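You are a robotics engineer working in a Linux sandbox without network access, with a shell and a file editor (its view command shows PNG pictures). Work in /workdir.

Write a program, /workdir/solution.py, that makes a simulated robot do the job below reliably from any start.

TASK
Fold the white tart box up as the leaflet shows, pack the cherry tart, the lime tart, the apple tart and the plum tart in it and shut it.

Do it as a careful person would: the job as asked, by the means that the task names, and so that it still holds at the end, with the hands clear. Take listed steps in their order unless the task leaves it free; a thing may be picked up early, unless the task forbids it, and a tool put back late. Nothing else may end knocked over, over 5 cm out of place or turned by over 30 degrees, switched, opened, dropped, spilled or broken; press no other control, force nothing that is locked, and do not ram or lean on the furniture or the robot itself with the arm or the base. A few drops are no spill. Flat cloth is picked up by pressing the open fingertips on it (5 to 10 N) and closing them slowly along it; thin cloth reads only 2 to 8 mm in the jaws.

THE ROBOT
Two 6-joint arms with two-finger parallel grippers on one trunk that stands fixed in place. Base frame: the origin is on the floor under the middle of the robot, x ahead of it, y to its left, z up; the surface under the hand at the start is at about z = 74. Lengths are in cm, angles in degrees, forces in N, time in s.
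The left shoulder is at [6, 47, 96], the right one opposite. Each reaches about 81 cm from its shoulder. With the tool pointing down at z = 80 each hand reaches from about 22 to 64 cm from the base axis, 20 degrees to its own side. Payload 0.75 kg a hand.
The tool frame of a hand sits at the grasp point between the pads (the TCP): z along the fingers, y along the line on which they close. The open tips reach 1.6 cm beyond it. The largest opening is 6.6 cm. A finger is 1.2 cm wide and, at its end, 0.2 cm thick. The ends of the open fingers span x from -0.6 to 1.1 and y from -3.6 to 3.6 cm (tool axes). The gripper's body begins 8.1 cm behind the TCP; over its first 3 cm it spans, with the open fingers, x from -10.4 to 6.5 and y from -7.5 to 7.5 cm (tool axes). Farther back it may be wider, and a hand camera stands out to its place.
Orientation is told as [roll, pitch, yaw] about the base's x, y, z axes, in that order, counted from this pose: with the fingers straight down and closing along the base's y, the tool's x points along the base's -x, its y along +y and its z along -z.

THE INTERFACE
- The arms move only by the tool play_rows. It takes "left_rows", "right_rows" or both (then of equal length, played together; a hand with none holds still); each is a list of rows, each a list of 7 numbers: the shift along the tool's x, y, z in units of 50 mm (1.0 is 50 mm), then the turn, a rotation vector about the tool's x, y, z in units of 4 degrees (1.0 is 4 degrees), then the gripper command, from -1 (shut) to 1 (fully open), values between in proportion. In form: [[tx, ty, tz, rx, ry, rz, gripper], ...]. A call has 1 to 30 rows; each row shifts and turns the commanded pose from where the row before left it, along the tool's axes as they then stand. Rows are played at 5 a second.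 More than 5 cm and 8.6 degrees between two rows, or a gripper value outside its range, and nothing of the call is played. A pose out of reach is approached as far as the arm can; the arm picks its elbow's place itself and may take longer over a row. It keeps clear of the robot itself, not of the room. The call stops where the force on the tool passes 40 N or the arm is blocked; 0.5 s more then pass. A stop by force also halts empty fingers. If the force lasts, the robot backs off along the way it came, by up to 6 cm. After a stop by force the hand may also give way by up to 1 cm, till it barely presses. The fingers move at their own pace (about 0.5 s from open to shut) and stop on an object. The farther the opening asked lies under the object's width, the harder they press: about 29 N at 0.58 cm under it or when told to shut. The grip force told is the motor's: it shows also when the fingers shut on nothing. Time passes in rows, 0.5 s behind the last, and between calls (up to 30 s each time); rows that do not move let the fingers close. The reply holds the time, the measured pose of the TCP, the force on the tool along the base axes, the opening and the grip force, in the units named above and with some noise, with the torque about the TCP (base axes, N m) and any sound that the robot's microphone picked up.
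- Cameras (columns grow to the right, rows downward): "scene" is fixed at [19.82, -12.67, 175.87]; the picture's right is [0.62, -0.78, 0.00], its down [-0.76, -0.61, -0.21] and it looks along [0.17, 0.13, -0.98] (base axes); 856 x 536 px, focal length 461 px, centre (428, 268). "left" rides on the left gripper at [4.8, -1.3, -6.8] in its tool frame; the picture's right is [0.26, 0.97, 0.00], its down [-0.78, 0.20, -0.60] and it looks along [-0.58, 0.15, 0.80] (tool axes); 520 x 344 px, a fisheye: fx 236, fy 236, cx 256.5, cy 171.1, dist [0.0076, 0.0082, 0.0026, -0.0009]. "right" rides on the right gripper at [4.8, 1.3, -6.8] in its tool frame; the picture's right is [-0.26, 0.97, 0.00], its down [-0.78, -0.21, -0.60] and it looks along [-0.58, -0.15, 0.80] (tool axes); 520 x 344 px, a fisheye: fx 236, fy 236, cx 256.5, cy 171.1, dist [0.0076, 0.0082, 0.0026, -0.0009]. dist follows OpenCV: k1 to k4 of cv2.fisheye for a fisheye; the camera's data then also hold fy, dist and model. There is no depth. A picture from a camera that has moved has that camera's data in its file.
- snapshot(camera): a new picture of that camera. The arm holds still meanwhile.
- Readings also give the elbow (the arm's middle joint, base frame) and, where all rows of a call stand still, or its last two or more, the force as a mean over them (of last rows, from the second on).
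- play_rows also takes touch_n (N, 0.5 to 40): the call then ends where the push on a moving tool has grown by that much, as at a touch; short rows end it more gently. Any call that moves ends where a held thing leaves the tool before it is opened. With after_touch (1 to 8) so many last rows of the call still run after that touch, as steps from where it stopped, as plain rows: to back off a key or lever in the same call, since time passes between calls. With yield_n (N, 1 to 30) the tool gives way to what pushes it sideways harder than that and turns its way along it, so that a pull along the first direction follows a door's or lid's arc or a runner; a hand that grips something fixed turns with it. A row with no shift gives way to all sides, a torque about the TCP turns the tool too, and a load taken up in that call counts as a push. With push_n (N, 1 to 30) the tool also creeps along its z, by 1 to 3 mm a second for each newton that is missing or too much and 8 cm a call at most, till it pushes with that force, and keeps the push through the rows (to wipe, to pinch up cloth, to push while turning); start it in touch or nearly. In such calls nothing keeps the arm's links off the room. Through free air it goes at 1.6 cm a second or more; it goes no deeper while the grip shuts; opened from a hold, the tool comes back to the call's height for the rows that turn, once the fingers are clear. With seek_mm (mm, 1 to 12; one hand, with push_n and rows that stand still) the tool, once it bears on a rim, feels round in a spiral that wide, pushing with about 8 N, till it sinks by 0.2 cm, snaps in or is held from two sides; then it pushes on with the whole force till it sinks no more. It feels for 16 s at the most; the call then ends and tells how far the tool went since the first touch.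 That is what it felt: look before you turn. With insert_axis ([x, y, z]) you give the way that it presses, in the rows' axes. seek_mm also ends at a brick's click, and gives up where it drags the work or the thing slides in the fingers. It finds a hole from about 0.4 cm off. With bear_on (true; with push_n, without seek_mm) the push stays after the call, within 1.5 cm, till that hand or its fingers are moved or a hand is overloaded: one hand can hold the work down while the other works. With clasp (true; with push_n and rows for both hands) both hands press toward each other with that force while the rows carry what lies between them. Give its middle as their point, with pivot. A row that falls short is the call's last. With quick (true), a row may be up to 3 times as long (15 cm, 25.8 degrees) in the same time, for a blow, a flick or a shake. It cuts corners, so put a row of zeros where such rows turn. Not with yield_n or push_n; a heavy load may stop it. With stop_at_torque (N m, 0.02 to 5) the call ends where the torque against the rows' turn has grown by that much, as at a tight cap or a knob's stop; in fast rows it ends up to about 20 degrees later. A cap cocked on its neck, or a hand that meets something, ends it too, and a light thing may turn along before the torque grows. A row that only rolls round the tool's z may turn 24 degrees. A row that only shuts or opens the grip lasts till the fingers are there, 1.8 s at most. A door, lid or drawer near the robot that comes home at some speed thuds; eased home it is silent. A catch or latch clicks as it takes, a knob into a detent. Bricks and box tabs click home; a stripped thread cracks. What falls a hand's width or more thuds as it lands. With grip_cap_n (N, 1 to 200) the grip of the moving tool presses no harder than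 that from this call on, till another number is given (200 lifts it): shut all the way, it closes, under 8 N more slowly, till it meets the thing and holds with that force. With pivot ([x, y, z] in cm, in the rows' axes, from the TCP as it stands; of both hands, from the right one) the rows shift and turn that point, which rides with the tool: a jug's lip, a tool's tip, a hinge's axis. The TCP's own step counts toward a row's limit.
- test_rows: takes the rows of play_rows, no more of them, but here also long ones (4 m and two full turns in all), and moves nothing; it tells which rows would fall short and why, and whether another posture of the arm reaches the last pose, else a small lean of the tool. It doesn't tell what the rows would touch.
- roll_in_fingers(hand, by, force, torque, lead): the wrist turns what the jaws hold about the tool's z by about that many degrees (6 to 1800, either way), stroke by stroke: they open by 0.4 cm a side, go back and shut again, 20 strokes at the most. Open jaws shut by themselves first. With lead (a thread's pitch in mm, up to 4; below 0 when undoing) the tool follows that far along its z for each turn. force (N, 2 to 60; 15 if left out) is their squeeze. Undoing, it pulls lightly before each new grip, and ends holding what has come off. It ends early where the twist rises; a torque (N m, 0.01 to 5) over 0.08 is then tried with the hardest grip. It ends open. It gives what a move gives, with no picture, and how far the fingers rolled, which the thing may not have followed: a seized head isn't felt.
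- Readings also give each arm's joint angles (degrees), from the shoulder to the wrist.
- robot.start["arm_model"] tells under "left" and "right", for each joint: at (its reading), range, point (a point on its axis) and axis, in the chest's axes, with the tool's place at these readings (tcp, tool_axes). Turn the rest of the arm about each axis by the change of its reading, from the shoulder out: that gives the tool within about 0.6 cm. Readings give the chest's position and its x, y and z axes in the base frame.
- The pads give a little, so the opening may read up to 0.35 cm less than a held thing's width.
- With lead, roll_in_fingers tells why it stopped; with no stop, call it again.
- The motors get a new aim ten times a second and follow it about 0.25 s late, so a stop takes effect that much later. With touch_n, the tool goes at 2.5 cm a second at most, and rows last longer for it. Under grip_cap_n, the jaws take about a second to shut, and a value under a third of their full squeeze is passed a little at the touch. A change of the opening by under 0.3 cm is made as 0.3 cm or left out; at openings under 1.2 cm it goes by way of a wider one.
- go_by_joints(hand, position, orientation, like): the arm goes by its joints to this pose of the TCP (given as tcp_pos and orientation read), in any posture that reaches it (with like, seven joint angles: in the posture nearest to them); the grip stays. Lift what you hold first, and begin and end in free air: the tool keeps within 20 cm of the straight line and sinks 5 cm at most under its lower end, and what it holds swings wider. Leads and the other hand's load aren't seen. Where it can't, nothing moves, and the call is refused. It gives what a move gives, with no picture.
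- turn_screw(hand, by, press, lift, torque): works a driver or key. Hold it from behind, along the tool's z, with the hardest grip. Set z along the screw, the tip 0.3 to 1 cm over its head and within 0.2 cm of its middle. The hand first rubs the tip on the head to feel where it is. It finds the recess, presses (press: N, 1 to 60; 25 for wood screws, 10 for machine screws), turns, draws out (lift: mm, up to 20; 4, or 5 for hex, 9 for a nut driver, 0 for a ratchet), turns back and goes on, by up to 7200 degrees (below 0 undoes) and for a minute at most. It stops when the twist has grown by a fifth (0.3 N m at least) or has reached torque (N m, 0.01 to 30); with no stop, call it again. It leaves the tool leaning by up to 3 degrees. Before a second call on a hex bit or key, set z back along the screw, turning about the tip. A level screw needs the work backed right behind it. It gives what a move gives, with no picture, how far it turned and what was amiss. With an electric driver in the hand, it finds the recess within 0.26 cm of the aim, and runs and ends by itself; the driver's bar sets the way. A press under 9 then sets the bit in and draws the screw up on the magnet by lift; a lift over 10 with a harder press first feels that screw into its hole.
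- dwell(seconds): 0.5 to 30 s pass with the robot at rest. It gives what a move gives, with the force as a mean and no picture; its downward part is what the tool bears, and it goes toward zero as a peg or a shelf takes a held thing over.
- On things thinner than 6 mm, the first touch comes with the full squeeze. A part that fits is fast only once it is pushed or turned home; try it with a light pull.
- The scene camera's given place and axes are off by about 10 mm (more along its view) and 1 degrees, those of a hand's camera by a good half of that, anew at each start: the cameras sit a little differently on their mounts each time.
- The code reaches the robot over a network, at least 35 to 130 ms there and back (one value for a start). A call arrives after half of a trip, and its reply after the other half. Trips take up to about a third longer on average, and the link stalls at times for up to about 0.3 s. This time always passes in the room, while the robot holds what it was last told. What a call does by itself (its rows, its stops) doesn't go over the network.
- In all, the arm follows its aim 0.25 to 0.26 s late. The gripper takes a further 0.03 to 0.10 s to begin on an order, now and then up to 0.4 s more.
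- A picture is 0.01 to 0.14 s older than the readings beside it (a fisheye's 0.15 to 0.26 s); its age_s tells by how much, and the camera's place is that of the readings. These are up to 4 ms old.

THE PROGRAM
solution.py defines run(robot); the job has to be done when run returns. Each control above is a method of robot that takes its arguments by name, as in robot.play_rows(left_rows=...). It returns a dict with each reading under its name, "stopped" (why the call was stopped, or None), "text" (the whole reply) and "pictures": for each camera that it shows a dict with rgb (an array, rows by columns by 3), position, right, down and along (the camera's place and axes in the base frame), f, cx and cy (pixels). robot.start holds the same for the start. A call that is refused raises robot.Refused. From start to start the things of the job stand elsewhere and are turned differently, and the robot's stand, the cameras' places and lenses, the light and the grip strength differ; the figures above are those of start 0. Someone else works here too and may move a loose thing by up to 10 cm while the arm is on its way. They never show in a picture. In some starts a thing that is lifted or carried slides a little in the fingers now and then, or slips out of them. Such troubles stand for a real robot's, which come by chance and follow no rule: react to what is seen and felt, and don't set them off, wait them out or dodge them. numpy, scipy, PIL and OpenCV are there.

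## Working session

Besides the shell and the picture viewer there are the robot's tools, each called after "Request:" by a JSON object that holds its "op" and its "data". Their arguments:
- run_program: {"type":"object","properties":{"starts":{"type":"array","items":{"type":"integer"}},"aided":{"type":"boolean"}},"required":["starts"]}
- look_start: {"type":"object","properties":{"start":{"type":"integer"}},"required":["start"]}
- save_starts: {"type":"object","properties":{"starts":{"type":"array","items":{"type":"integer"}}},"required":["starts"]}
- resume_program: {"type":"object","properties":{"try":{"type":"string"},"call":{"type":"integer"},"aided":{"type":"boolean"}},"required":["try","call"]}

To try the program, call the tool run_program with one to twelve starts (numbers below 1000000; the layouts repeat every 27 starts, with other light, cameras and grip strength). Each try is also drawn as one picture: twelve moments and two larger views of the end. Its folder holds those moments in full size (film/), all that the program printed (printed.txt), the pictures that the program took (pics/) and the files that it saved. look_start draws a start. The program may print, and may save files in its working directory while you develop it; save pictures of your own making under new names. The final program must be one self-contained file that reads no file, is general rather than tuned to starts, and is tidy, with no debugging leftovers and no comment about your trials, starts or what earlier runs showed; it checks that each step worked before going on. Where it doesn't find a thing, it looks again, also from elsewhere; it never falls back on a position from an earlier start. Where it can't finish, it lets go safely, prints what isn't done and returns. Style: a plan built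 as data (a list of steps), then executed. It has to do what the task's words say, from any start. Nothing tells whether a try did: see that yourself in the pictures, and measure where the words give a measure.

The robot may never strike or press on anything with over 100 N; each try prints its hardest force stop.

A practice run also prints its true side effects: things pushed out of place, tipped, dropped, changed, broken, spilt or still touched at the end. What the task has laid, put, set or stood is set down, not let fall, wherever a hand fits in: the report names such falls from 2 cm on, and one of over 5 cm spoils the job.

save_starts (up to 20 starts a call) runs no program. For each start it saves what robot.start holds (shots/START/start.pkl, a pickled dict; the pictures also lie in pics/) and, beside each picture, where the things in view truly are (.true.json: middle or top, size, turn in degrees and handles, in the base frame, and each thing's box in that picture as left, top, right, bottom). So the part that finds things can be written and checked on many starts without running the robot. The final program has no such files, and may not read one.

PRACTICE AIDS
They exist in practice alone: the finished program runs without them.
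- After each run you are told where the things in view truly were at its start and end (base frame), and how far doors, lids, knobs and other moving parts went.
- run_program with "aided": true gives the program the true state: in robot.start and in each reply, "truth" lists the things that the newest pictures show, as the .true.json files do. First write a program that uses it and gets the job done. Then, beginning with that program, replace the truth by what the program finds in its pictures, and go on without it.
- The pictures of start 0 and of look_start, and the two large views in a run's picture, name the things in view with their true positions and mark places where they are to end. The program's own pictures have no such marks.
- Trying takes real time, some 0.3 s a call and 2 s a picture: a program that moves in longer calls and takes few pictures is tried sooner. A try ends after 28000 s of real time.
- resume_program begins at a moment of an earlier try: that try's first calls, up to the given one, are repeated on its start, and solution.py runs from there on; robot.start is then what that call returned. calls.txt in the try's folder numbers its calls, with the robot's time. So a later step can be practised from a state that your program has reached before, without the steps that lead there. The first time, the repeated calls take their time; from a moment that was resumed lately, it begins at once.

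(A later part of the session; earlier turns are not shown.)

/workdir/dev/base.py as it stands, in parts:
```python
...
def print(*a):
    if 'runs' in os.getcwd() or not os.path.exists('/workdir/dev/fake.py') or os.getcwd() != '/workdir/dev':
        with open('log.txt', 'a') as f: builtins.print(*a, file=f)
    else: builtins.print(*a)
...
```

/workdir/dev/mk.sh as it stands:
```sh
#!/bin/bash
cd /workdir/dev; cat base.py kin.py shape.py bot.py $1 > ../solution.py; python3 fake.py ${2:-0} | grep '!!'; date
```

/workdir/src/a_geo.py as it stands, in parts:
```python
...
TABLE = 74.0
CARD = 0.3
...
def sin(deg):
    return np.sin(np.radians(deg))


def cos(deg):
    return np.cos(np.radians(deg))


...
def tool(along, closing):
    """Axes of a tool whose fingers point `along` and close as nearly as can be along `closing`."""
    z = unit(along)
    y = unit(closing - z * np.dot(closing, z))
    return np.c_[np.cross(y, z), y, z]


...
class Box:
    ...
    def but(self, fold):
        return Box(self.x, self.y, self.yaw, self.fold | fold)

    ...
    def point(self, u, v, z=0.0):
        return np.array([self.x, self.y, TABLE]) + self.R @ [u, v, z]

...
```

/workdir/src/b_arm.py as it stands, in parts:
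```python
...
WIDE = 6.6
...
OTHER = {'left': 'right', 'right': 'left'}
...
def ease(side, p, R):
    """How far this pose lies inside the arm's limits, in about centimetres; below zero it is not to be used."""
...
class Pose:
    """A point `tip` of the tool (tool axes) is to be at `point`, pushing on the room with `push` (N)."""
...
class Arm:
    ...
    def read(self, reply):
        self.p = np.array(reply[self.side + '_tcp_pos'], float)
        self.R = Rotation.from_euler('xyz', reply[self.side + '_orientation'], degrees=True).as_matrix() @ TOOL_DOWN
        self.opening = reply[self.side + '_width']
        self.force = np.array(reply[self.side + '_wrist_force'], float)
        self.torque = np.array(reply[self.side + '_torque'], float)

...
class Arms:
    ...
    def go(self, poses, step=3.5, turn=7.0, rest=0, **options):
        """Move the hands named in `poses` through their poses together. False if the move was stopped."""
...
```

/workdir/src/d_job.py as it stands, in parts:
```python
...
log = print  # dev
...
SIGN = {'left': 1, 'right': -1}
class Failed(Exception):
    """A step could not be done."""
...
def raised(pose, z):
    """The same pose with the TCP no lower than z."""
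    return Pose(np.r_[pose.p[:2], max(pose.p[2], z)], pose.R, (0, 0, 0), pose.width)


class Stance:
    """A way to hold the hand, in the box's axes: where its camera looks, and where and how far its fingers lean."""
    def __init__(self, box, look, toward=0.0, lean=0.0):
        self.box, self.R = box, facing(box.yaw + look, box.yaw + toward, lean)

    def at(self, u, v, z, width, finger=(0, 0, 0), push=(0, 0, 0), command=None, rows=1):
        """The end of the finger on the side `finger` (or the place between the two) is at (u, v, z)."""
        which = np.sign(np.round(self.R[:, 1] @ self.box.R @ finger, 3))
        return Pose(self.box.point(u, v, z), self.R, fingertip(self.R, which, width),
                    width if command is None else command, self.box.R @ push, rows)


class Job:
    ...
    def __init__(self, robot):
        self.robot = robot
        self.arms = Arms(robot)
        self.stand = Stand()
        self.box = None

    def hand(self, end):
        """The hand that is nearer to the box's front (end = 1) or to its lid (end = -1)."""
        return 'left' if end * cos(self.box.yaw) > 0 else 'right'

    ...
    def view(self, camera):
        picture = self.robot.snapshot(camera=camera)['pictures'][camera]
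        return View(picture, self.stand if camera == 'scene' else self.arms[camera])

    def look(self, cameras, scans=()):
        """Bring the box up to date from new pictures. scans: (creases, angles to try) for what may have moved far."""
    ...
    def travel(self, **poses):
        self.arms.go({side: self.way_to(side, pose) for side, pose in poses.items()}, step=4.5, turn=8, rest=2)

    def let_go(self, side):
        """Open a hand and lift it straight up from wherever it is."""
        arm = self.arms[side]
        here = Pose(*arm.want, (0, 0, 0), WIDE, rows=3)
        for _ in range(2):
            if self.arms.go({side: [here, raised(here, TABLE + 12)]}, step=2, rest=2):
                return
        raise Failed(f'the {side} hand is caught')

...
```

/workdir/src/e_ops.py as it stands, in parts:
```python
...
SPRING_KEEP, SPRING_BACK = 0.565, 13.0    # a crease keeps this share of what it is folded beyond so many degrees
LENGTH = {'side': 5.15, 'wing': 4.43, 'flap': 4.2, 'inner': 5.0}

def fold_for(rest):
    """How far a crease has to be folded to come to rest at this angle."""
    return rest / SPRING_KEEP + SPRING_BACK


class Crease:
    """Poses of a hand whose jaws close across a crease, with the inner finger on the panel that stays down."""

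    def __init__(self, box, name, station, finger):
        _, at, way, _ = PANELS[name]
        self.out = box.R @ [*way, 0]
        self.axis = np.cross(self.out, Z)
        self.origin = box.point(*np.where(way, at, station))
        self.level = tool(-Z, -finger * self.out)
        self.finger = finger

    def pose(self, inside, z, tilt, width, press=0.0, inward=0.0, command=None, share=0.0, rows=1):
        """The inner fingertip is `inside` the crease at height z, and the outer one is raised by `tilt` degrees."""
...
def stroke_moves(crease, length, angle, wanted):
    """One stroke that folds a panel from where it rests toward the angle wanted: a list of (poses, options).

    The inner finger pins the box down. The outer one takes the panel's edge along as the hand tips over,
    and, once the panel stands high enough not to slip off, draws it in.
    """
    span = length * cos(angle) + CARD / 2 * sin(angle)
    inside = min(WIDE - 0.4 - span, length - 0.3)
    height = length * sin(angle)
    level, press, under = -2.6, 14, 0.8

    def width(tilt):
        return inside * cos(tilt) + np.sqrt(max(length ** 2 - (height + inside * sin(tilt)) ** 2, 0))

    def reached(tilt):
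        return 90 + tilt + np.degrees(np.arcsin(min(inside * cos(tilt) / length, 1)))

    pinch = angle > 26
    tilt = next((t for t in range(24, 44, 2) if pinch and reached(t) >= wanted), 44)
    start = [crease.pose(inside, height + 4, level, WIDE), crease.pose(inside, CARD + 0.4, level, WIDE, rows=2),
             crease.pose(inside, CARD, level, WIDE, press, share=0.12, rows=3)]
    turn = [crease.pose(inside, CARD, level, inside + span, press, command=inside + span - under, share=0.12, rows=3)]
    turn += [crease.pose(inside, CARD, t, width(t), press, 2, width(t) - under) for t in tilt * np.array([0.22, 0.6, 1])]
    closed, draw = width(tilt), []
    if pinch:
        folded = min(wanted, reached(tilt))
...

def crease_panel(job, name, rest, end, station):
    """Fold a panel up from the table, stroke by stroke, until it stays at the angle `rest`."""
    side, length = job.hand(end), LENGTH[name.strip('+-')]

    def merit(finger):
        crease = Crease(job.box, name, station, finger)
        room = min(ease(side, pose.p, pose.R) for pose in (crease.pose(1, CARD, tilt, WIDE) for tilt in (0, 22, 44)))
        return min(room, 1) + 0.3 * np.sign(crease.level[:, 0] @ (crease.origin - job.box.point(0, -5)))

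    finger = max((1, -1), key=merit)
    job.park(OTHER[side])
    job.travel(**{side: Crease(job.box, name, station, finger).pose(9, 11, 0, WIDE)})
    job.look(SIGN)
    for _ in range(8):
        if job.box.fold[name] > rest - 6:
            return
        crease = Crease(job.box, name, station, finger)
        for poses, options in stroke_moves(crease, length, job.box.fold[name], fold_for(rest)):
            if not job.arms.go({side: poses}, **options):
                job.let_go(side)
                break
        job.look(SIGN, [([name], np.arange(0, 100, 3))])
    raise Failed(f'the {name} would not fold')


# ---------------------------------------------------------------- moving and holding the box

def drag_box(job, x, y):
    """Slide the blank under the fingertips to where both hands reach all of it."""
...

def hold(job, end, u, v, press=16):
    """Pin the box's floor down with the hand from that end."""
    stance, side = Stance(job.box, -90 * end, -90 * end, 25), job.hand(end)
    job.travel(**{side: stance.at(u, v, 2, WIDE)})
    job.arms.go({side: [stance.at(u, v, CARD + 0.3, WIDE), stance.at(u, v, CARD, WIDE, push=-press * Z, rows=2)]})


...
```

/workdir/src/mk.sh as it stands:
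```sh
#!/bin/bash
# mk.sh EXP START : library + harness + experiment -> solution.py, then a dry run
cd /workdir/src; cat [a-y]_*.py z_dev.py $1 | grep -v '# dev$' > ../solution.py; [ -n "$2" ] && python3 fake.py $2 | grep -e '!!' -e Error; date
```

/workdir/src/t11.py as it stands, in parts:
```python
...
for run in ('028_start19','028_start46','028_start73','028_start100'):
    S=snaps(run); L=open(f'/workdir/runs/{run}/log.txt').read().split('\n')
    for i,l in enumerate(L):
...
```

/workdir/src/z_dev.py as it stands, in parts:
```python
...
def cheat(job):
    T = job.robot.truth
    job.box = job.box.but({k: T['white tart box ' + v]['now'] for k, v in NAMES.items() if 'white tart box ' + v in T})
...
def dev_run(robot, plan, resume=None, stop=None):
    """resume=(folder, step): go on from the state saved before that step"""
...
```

View /tmp/m.png

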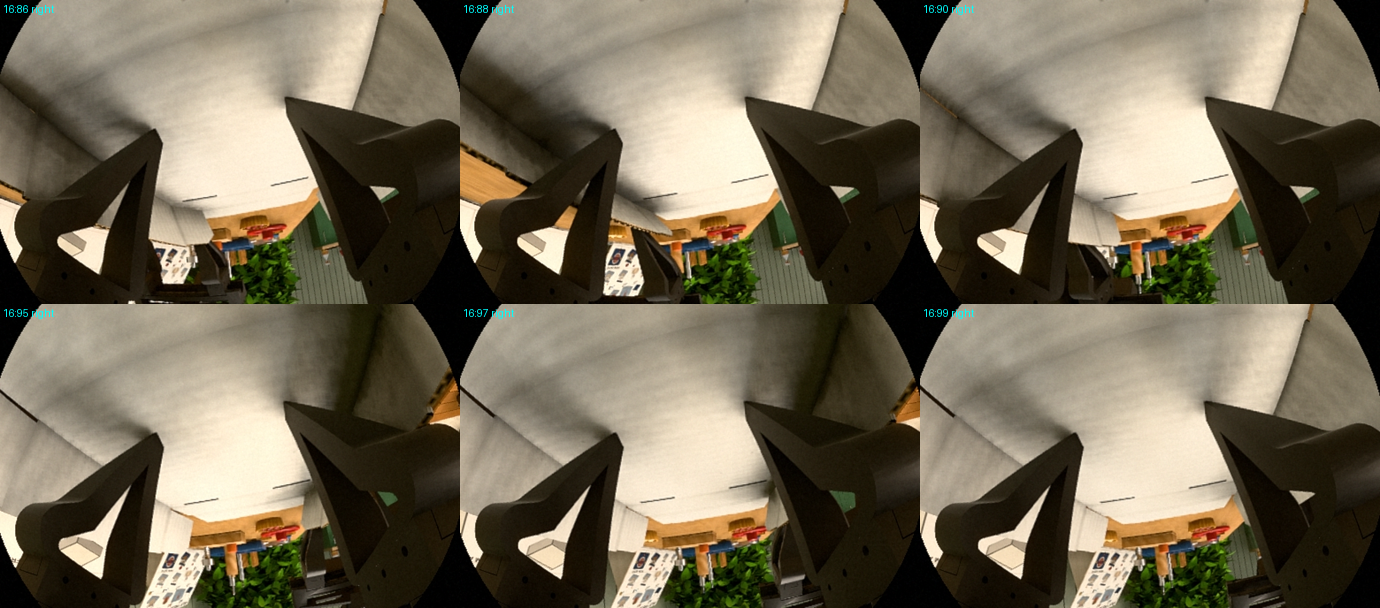

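```bash
cd /workdir/src; python3 - <<'EOF'
s=open('e_ops.py').read()
s=s.replace("def __init__(self, box, name, station, finger):","def __init__(self, box, name, station, finger, lean=0):").replace("self.level = tool(-Z, -finger * self.out)","self.level = tool(sin(lean) * self.axis - cos(lean) * Z, -finger * self.out)")
s=s.replace("inside = min(WIDE - 0.4 - span, length - 0.3)","inside = min(WIDE - 0.6 - span, length - 0.3)")
i=s.index("def crease_panel"); j=s.index("# ---------------------------------------------------------------- moving and")
s=s[:i]+'''def crease_panel(job, name, rest, end, station):
    """Fold a panel up from the table, stroke by stroke, until it stays at the angle `rest`."""
    side, length = job.hand(end), LENGTH[name.strip('+-')]

    def merit(finger, lean=0):
        crease = Crease(job.box, name, station, finger, lean)
        poses = [crease.pose(1, CARD, tilt, WIDE) for tilt in (0, 22, 44)] + [crease.pose(4, CARD, 40, 2)]
        facing_box = np.sign(crease.level[:, 0] @ (crease.origin - job.box.point(0, -5)))
        return min(min(ease(side, pose.p, pose.R) for pose in poses), 2) + 0.3 * facing_box - abs(lean) / 20

    finger = max((1, -1), key=merit)
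    job.park(OTHER[side])
    job.travel(**{side: Crease(job.box, name, station, finger).pose(9, 11, 0, WIDE)})
    job.look(SIGN)
    for _ in range(8):
        angle = job.box.fold[name]
        if angle > rest - 8:
            return
        lean = max((-18, -9, 0, 9, 18), key=lambda lean: merit(finger, lean)) if angle > PINCH_FROM else 0
        for poses, options in stroke_moves(Crease(job.box, name, station, finger, lean), length, angle, fold_for(rest)):
            if not job.arms.go({side: poses}, **options):
                job.let_go(side)
                break
        job.look(SIGN, [([name], np.arange(0, 100, 3))])
    raise Failed(f'the {name} would not fold')


'''+s[j:]
s=s.replace("pinch = angle > 26","pinch = angle > PINCH_FROM").replace("LENGTH = {","PINCH_FROM = 26\nLENGTH = {")
i=s.index("def hold")
s=s[:i]+'''def hold(job, end, u, v, look=-1, press=16):
    """Pin the box's floor down with the hand from that end."""
    stance, side = Stance(job.box, 90 * end * look, -90 * end, 25), job.hand(end)
    job.travel(**{side: stance.at(u, v, 2, WIDE)})
    job.arms.go({side: [stance.at(u, v, CARD + 0.3, WIDE), stance.at(u, v, CARD, WIDE, push=-press * Z, rows=2)]})


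def fold_ear(job, end, sign):
    """Sweep an ear round with one fingertip, low down, and pinch it onto its side wall so that it stays in."""
    name = f"{'front' if end > 0 else 'back'} ear{'+' if sign > 0 else '-'}"
    side = job.hand(end)
    mirror = np.array([sign, end, 1])
    wall = 8.15 + 5 * cos(job.box.fold['side' + name[-1]])

    def finger(u, v, z, lean, width=WIDE, push=(0, 0, 0), **more):
        stance = Stance(job.box, 90 * end, -90 * end, lean)
        return stance.at(*mirror * [u, v, z], width, (-sign, 0, 0), mirror * push, **more)

    job.travel(**{side: finger(wall + 1.8, 12.3, 8, 40)})
    job.arms.go({side: [finger(wall + 1.8, 12.3, 1.4, 40), finger(8.2, 12.3, 1.4, 40, push=(-2, 0, 0)),
                        finger(5.5, 11.2, 2.0, 40, push=(-2, -2, 0))]}, step=1.5)
    job.view(job.hand(-end))  # log
    job.arms.go({side: [finger(4.2, 9.3, 2.3, 33, push=(-1, -3, 0)), finger(4.0, 7.2, 2.3, 25, 6, (0, -3, 0)),
                        finger(4.6, 5.0, 2.2, 20, 5.2, (1, -3, 0))]}, step=1.5)
    job.view(job.hand(-end))  # log
    job.arms.go({side: [finger(5.5, 3.9, 2.0, 18, 4.1), finger(6.4, 3.4, 1.8, 18, 3), finger(7.2, 3.2, 1.8, 18, 2),
                        finger(7.8, 3.2, 1.8, 18, 1.2), finger(7.8, 3.2, 1.8, 18, 1.2, command=0.3, rows=3)]}, grip_cap_n=16)
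    job.view(job.hand(-end))  # log
    job.arms.go({side: [finger(6.6, 3.2, 1.8, 18, 3), finger(5, 3.6, 2.2, 18, 5), finger(4.2, 5.5, 2.6, 20, 6),
                        finger(3.8, 9.5, 3, 25), finger(3.8, 9.5, 9, 25), finger(3.8, 6, 11, 10)]}, step=2, rest=2)
    job.view(side)  # log
    job.box = job.box.but({name: 85})


def roll_front(job):
    """Lift the front wall by its free end, and roll the inner wall over the ears until its tabs catch."""
    side = job.hand(1)

    def finger(v, z, lean, width=0.0, push=(0, 0, 0), **more):
        return Stance(job.box, 90 + 90 * job.near, -90, lean).at(0, v, z, width, (0, -1, 0), push, **more)

    def arc(radius, angle, lean, width=0.0):
        return finger(8.15 + radius * cos(angle), radius * sin(angle), lean, width, 2 * np.array([0, -sin(angle), cos(angle)]))

    job.travel(**{side: finger(20.5, 4, 42)})
    job.arms.go({side: [finger(20.3, 0.9, 42), finger(18.4, 0.9, 42), arc(9.3, 13, 42), arc(8.6, 28, 42), arc(8, 50, 42)]}, step=1.2)
    job.view(job.hand(-1))  # log
    job.arms.go({side: [arc(7.4, 75, 38, 2.5), arc(6.8, 100, 35, 4.3), arc(6.3, 115, 28, 3.9)]}, step=1.2)
    job.view(job.hand(-1))  # log
    job.arms.go({side: [finger(5, 4.6, 15, 3.6, (0, -2, -3)), finger(5, 1.2, 0, 3.4, (0, -1, -1))]}, step=1.2)
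    job.view(job.hand(-1))  # log
    job.arms.go({side: [finger(6, 1.0, 0, 2.4), finger(7, 0.9, 0, 1.4), finger(7.3, 0.9, 0, 1.0, command=0.2, rows=4)]}, grip_cap_n=22)
    job.view(job.hand(-1))  # log
    job.arms.go({side: [finger(6.5, 0.9, 0, 2.6, rows=3), finger(6.5, 9, 0, 2.6), finger(2, 12, 0, WIDE)]}, step=2, rest=2)
    job.view(side)  # log
    job.box = job.box.but({'front': 90, 'rim': 90, 'inner': 90})
'''
open('e_ops.py','w').write(s)
s=open('d_job.py').read()
s=s.replace('''        here = Pose(*arm.want, (0, 0, 0), WIDE, rows=3)
        for _ in range(2):
            if self.arms.go({side: [here, raised(here, TABLE + 12)]}, step=2, rest=2):
''','''        for _ in range(2):
            here = Pose(*arm.want, (0, 0, 0), WIDE)
            if self.arms.go({side: [raised(here, max(TABLE + 12, here.p[2] + 3))]}, step=1, rest=2):
''')
open('d_job.py','w').write(s)
EOF
cat > x3.py <<'EOF'
def park(job, end): job.park(job.hand(end))
def peek(job): cheat(job); job.look(SIGN); job.view('scene')
PLAN = [(find_box,), (drag_box, 38.3, 3), (crease_panel, 'side+', 80, 1, 6.5), (drag_box, 39.7, 2.5), (crease_panel, 'side-', 80, 1, 5),
        (park, 1), (hold, -1, 0, -4), (fold_ear, 1, 1), (fold_ear, 1, -1), (park, -1), (peek,), (park, 1), (hold, 1, 0, 4), (fold_ear, -1, 1), (fold_ear, -1, -1), (park, 1), (peek,),
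        (crease_panel, 'inner', 24, 1, -2), (park, 1), (hold, -1, 0, -5, 1), (roll_front,), (park, 1), (park, -1), (peek,)]
def run(robot): dev_run(robot, PLAN)
EOF
./mk.sh x3.py 16
```

```text
   !!GAP 95 [1.4 4. ]
!! sim time 212.00000000000009
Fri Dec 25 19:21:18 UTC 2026
```

Request:
{"op": "run_program", "data": {"starts": [16,19], "aided": true}}

```text
start 16: the program ran to its end; ended at 180 s after 92 calls; force stops 0; side effects: none; picture: runs/030_start16/film.png
truly, at the start (base frame, cm): white tart box middle [48.7, 0.1, 74.1], turned -170.0 degrees; cherry tart middle [42.4, 27.7, 74.9], turned 16.0 degrees; white tart box inside top [48.7, -0.1, 74.3], turned -170.0 degrees; lime tart middle [43.8, -39.7, 74.9], turned 109.0 degrees; apple tart middle [60.5, 24.3, 74.9], turned 118.0 degrees; plum tart middle [54.1, -40.0, 74.9], turned -162.0 degrees; white tart box right front ear middle [36.3, 8.8, 74.1], turned to -0.0 degrees (shut 90.0, open 0.0); white tart box inner wall middle [45.8, 16.3, 74.1], turned to -0.0 degrees (shut 90.0, open 0.0); white tart box wall top middle [46.3, 13.5, 74.1], turned to -0.0 degrees (shut 90.0, open 0.0); white tart box front wall middle [46.8, 10.7, 74.1], turned to -0.0 degrees (shut 90.0, open 0.0); white tart box right side middle [38.1, -1.7, 74.1], turned to -0.0 degrees (shut 90.0, open 0.0); white tart box right back ear middle [39.9, -12.3, 74.1], turned to 0.0 degrees (shut 90.0, open 0.0); white tart box right lid wing middle [42.8, -22.5, 74.1], turned to 0.0 degrees (shut 90.0, open 0.0); white tart box back wall middle [50.5, -10.5, 74.1], turned to -0.0 degrees (shut 90.0, open 0.0); white tart box left front ear middle [57.4, 12.5, 74.1], turned to -0.0 degrees (shut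 90.0, open 0.0); white tart box lid middle [52.2, -20.5, 74.1], turned to 0.0 degrees (shut 90.0, open 0.0)
truly, at the end (base frame, cm): white tart box middle [42.8, 1.1, 74.1], turned -179.0 degrees; cherry tart middle [42.4, 27.7, 74.9], turned 16.0 degrees; white tart box inside top [42.8, 1.0, 74.3], turned -179.0 degrees; lime tart middle [43.8, -39.7, 74.9], turned 109.0 degrees; apple tart middle [60.5, 24.3, 74.9], turned 118.0 degrees; plum tart middle [54.1, -40.0, 74.9], turned -162.0 degrees; white tart box right front ear middle [33.9, 11.7, 76.6], turned to -0.9 degrees (shut 90.0, open 0.0); white tart box right side middle [34.2, 1.0, 76.7], turned to 78.8 degrees (shut 90.0, open 0.0); white tart box front wall middle [42.6, 11.9, 74.2], turned to 0.0 degrees (shut 90.0, open 0.0); white tart box wall top middle [42.6, 14.8, 74.2], turned to 0.6 degrees (shut 90.0, open 0.0); white tart box left front ear middle [51.6, 12.0, 76.6], turned to -0.9 degrees (shut 90.0, open 0.0); white tart box inner wall middle [42.5, 17.6, 74.2], turned to -0.0 degrees (shut 90.0, open 0.0); white tart box left side middle [51.7, 1.3, 76.6], turned to 72.3 degrees (shut 90.0, open 0.0); white tart box right back ear middle [34.3, -9.7, 76.6], turned to -0.9 degrees (shut 90.0, open 0.0); white tart box back wall middle [43.0, -9.6, 74.2], turned to 0.0 degrees (shut 90.0, open 0.0); white tart box left back ear middle [52.0, -9.4, 76.6], turned to -1.0 degrees (shut 90.0, open 0.0)
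truly, parts that move: white tart box right front ear turns from 90 (shut) to 0 (open) degrees: -0 at the start, -1.3 to 0.1 on the way, -0.9 at the end; white tart box inner wall turns from 90 (shut) to 0 (open) degrees: -0 at the start, -0 to -0 on the way, -0 at the end; white tart box wall top turns from 90 (shut) to 0 (open) degrees: -0 at the start, -0 to 0.8 on the way, 0.6 at the end; white tart box front wall turns from 90 (shut) to 0 (open) degrees: -0 at the start, -0 to 0.4 on the way, 0 at the end; white tart box right side turns from 90 (shut) to 0 (open) degrees: -0 at the start, -0 to 134 on the way, 78.8 at the end; white tart box right back ear turns from 90 (shut) to 0 (open) degrees: 0 at the start, -1.2 to 0 on the way, -0.9 at the end; white tart box right lid wing turns from 90 (shut) to 0 (open) degrees: 0 at the start, 0 to 0.3 on the way, 0.3 at the end; white tart box back wall turns from 90 (shut) to 0 (open) degrees: -0 at the start, -0.1 to 0.1 on the way, 0 at the end
FAILED the side- would not fold

start 19: the program ran to its end; ended at 333 s after 181 calls; force stops 1, the hardest at 40 N; side effects: none; picture: runs/030_start19/film.png
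truly, at the start (base frame, cm): white tart box middle [46.2, 0.7, 74.1], turned 179.0 degrees; cherry tart middle [32.0, 30.9, 74.9], turned 63.0 degrees; white tart box inside top [46.2, 0.5, 74.3], turned 179.0 degrees; lime tart middle [30.0, -32.7, 74.9], turned 111.0 degrees; apple tart middle [50.0, 27.5, 74.9], turned 12.0 degrees; plum tart middle [62.6, -31.4, 74.9], turned 45.0 degrees; white tart box right back ear middle [35.3, -9.8, 74.1], turned to 0.0 degrees (shut 90.0, open 0.0); white tart box right front ear middle [35.7, 11.7, 74.1], turned to -0.0 degrees (shut 90.0, open 0.0); white tart box right lid wing middle [36.1, -20.4, 74.1], turned to 0.0 degrees (shut 90.0, open 0.0); white tart box back wall middle [46.0, -10.0, 74.1], turned to -0.0 degrees (shut 90.0, open 0.0); white tart box right side middle [35.5, 0.9, 74.1], turned to -0.0 degrees (shut 90.0, open 0.0); white tart box lid middle [45.7, -20.2, 74.1], turned to 0.0 degrees (shut 90.0, open 0.0); white tart box inner wall middle [46.6, 17.1, 74.1], turned to 0.0 degrees (shut 90.0, open 0.0); white tart box wall top middle [46.5, 14.3, 74.1], turned to -0.0 degrees (shut 90.0, open 0.0); white tart box front wall middle [46.4, 11.4, 74.1], turned to -0.0 degrees (shut 90.0, open 0.0); white tart box lid flap middle [45.5, -30.0, 74.1], turned to 0.0 degrees (shut 90.0, open 0.0)
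truly, at the end (base frame, cm): white tart box middle [39.8, 4.3, 74.1], turned -174.0 degrees; cherry tart middle [32.0, 30.9, 74.9], turned 63.0 degrees; white tart box inside top [39.8, 4.2, 74.3], turned -174.0 degrees; lime tart middle [30.0, -32.7, 74.9], turned 111.0 degrees; apple tart middle [50.0, 27.5, 74.9], turned 12.0 degrees; plum tart middle [62.6, -31.4, 74.9], turned 45.0 degrees; white tart box left front ear middle [45.1, 13.6, 77.4], turned to 72.8 degrees (shut 90.0, open 0.0); white tart box right front ear middle [29.8, 14.1, 76.6], turned to 0.3 degrees (shut 90.0, open 0.0); white tart box front wall middle [38.6, 15.0, 74.2], turned to 0.0 degrees (shut 90.0, open 0.0); white tart box wall top middle [38.3, 17.9, 74.2], turned to 0.7 degrees (shut 90.0, open 0.0); white tart box right side middle [31.0, 3.4, 76.6], turned to 74.0 degrees (shut 90.0, open 0.0); white tart box inner wall middle [38.0, 20.7, 74.2], turned to -0.0 degrees (shut 90.0, open 0.0); white tart box left side middle [48.6, 5.3, 76.6], turned to 72.2 degrees (shut 90.0, open 0.0); white tart box left back ear middle [47.5, -4.4, 77.3], turned to 53.2 degrees (shut 90.0, open 0.0); white tart box right back ear middle [32.0, -7.2, 76.6], turned to -0.8 degrees (shut 90.0, open 0.0); white tart box back wall middle [40.9, -6.3, 74.2], turned to 0.0 degrees (shut 90.0, open 0.0)
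truly, parts that move: white tart box right back ear turns from 90 (shut) to 0 (open) degrees: 0 at the start, -1 to 0.2 on the way, -0.8 at the end; white tart box right front ear turns from 90 (shut) to 0 (open) degrees: -0 at the start, -1 to 0.5 on the way, 0.3 at the end; white tart box right lid wing turns from 90 (shut) to 0 (open) degrees: 0 at the start, 0 to 0.3 on the way, 0.3 at the end; white tart box back wall turns from 90 (shut) to 0 (open) degrees: -0 at the start, -0.1 to 1.2 on the way, 0 at the end; white tart box right side turns from 90 (shut) to 0 (open) degrees: -0 at the start, -0 to 127.4 on the way, 74 at the end; white tart box lid turns from 90 (shut) to 0 (open) degrees: 0 at the start, -0.2 to 0.1 on the way, -0 at the end; white tart box inner wall turns from 90 (shut) to 0 (open) degrees: 0 at the start, 0 to 0 on the way, -0 at the end; white tart box wall top turns from 90 (shut) to 0 (open) degrees: -0 at the start, -0 to 1.2 on the way, 0.7 at the end
FAILED the inner would not fold
```

```bash
cd /workdir/src; cat > lg.py <<'EOF'
# lg.py RUN from to [moves] : short log
import sys,re,glob
L=open(sorted(glob.glob(f'/workdir/runs/{sys.argv[1]}*'))[-1]+'/log.txt').read().split('\n'); a,b=int(sys.argv[2]),int(sys.argv[3]); mv=len(sys.argv)>4
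step=-1; last=None; T={}
for l in L:
    if l.startswith('STEP'): step=int(l.split()[1])
    if not a<=step<=b: continue
    if l.startswith('[') and not mv: continue
    if 'TRUTH' in l:
        h,t=l.split('TRUTH'); i=t.index('{'); d={k:v for k,v in eval(t[i:]).items() if abs(v)>2 or abs(T.get(k,0))>2}; ch={k:v for k,v in d.items() if abs(v-T.get(k,0))>1.5}; T.update(ch)
        if not ch and t[:i]==last: continue
        last=t[:i]; l=h+t[:i]+str(ch)
    if 'SEE' in l:
        i,j=l.index('{'),l.index('}')+1; d=eval(l[i:j]); l=l[:i]+str({k:d.get(k,0) for k in set(d)|set(T) if abs(d.get(k,0)-T.get(k,0))>3})+l[j:]
    l=re.sub(r' T \[.*?\]','',l); l=re.sub(r' +',' ',l).replace('want ','').replace("'",'').replace('[ ','[').replace(' ]',']').replace('. ',' ').replace('.]',']')
    print(l[:170])
EOF
python3 lg.py 030_start16 4 4; python3 lg.py 030_start19 6 10 1;  python3 lg.py 030_start19 12 17 | head -50
```

```text
STEP 4 after call 48 t=86 crease_panel [side-, 80, 1, 5]
 [51] left ([39.3, 2.1, 74.2], 2.0, 0) {side+: 74.0}
 SEE [39.28 2.01 2.75] {} 0.67
 [56] left ([39.4, 2.1, 74.2], 2.0, 0) {side-: 21.7}
 SEE [39.4 1.97 2.83] {} 0.72
 [61] left ([39.6, 2.0, 74.2], 2.0, 0) {side-: 35.7}
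 SEE [39.6 1.88 2.72] {} 0.74
 [66] left ([40.0, 1.8, 74.1], 2.0, 0) {side-: 67.3}
 SEE [39.96 1.67 2.6] {} 0.85
 [71] left ([40.5, 1.7, 74.1], 2.0, 0) {side-: 73.5}
 SEE [40.46 1.59 2.46] {} 0.85
 [76] left ([41.1, 1.6, 74.1], 2.0, 0) {side-: 76.9}
 SEE [41.09 1.46 2.12] {side-: 66.5} 0.84
 [81] left ([41.6, 1.5, 74.2], 2.0, 0) {}
 SEE [41.63 1.31 2.04] {side-: 65.6} 0.86
 [86] left ([42.3, 1.3, 74.1], 1.0, 0) {side-: 78.6}
 SEE [42.28 1.16 1.7] {side-: 64.9} 0.85
 [91] left ([42.8, 1.1, 74.1], 1.0, 0) {side+: 72.3}
 SEE [42.8 0.99 1.48] {side-: 64.5} 0.85
FAILED the side- would not fold

STEP 6 after call 88 t=170 hold [-1, 0, -4]
[89] t=173 r [0 -4 2] off [-0.51 -0.01 -0.67] r [-0.4 0.4 0.3] F [-3 -3 1] w 6.6 gf 0.1
[90] t=174 r [0 -4 0.3] off [-0.38 0.04 0.13] r [-0.5 0 1.3] F [-8 -7 26] w 6.54 gf 0.1
STEP 7 after call 90 t=174 fold_ear [1, 1]
[91] t=179 l [14.76 13.29 9.26] off [-0.43 -0.18 -0.34] r [-0.1 0.5 -0.1] F [-7 4 1] w 6.6 gf 0.1
[92] t=182 l [5.5 11.2 2] off [-1.07 -0.96 -0.39] r [-0.2 1.3 -1.2] F [7 -3 -4] w 6.6 gf 0.0
 [93] right ([40.3, 1.3, 74.1], 3.0, 0) {side+: 74.8, side-: 73.9, front ear+: 72.1}
[94] t=184 l [4.6 5 2.2] off [-0.31 -1.06 0.02] r [-1 0.4 0.1] F [-4 5 0] w 5.13 gf 0.5
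 [95] right ([40.3, 1.3, 74.1], 3.0, 0) {front ear+: 135.5}
[96] t=187 l [7.8 3.2 1.8] off [-0.29 -0.26 -0.22] r [0.1 0.6 -0.1] F [-1 1 4] w 1.11 gf 15.3
 [97] right ([40.3, 1.4, 74.1], 3.0, 0) {side+: 83.0, front ear+: 172.0}
[98] t=190 l [3.8 6 11] off [0.01 -0.15 -0.21] r [0.1 0.6 -0.2] F [-8 7 0] w 6.6 gf 0.0
 [99] left ([40.3, 1.4, 74.1], 3.0, 0) {side+: 69.4, front ear+: 72.4}
STEP 8 after call 99 t=190 fold_ear [1, -1]
[100] t=194 l [-11.42 12.3 8] off [-0.06 -0.23 -0.12] r [-0.1 -0.5 -0.1] F [1 1 2] w 6.6 gf 0.0
 !! ["left hand out of reach, approached as far as the arm can: row 1 (row 1: the arm would meet the robots body; short by 0.7 cm and 0.0 degrees)"]
[101] t=194 l [-5.5 11.2 2] off [-5.93 0.82 5.43] r [-0.1 -0.4 0.2] F [1 1 2] w 6.6 gf 0.1
 [102] right ([40.4, 1.4, 74.1], 3.0, 0) {}
[103] t=198 l [-4.6 5 2.2] off [-1.16 -0.15 -0.54] r [0.3 0.9 -1.2] F [-3 6 2] w 5.19 gf 0.0
[105] t=201 l [-7.8 3.2 1.8] off [0.19 0.61 -0.78] r [0.7 0.4 0.1] F [4 -2 1] w 0.33 gf 6.3
 [106] right ([40.3, 1.4, 74.1], 4.0, 0) {side-: 85.4}
[107] t=204 l [-3.8 6 11] off [-0.35 0.39 -0.86] r [0.8 0.8 -0.4] F [-4 7 -1] w 6.6 gf 0.1
 [108] left ([40.3, 1.4, 74.1], 4.0, 0) {side-: 74.0}
STEP 9 after call 108 t=204 park [-1]
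[109] t=207 r [-15.26 -31.46 21.6] off [-0.01 0.03 0.06] r [0.3 -0.4 0.6] F [3 3 -1] w 6.6 gf 0.0
STEP 10 after call 109 t=207 peek []
 [110] left ([40.1, 1.1, 74.1], 4.0, 0) {}
 SEE [40.25 1.26 3.71] {} 0.97
STEP 12 after call 113 t=213 hold [1, 0, 4]
STEP 13 after call 115 t=217 fold_ear [-1, 1]
 [118] left ([40.3, 0.9, 74.1], 3.0, 0) {side+: 73.9, side-: 73.8, front ear+: 71.0, back ear+: 78.7}
 !! [stopped in row 5 (left hand): the force on the tool passed its limit at 40 N (the readings are from after the stop); the commanded pose is now the measured one]
 [120] left ([40.5, 0.9, 74.1], 4.0, 0) {side+: 64.1, back ear+: 89.6}
 [122] left ([39.4, 5.7, 74.2], 21.0, 0) {side+: 73.3, front ear+: 72.8, back ear+: 73.6}
 [124] right ([38.2, 6.2, 74.2], 21.0, 0) {back ear+: 53.6}
STEP 14 after call 124 t=233 fold_ear [-1, -1]
 [131] left ([39.8, 4.4, 74.1], 6.0, 0) {side-: 86.6}
 [133] right ([39.8, 4.3, 74.1], 6.0, 0) {side-: 74.0}
STEP 15 after call 133 t=248 park [1]
STEP 16 after call 134 t=251 peek []
 SEE [39.91 4.59 6.2] {} 0.97
STEP 17 after call 137 t=251 crease_panel [inner, 24, 1, -2]
 SEE [39.84 4.47 6.19] {} 0.94
 SEE [39.85 4.49 6.19] {} 0.96
 SEE [39.84 4.48 6.21] {} 0.96
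 SEE [39.85 4.46 6.18] {} 0.95
 SEE [39.85 4.45 6.19] {} 0.96
 SEE [39.86 4.47 6.19] {} 0.96
 SEE [39.85 4.47 6.17] {} 0.95
 SEE [39.86 4.47 6.19] {} 0.94
 SEE [39.86 4.47 6.19] {} 0.94
FAILED the inner would not fold
```

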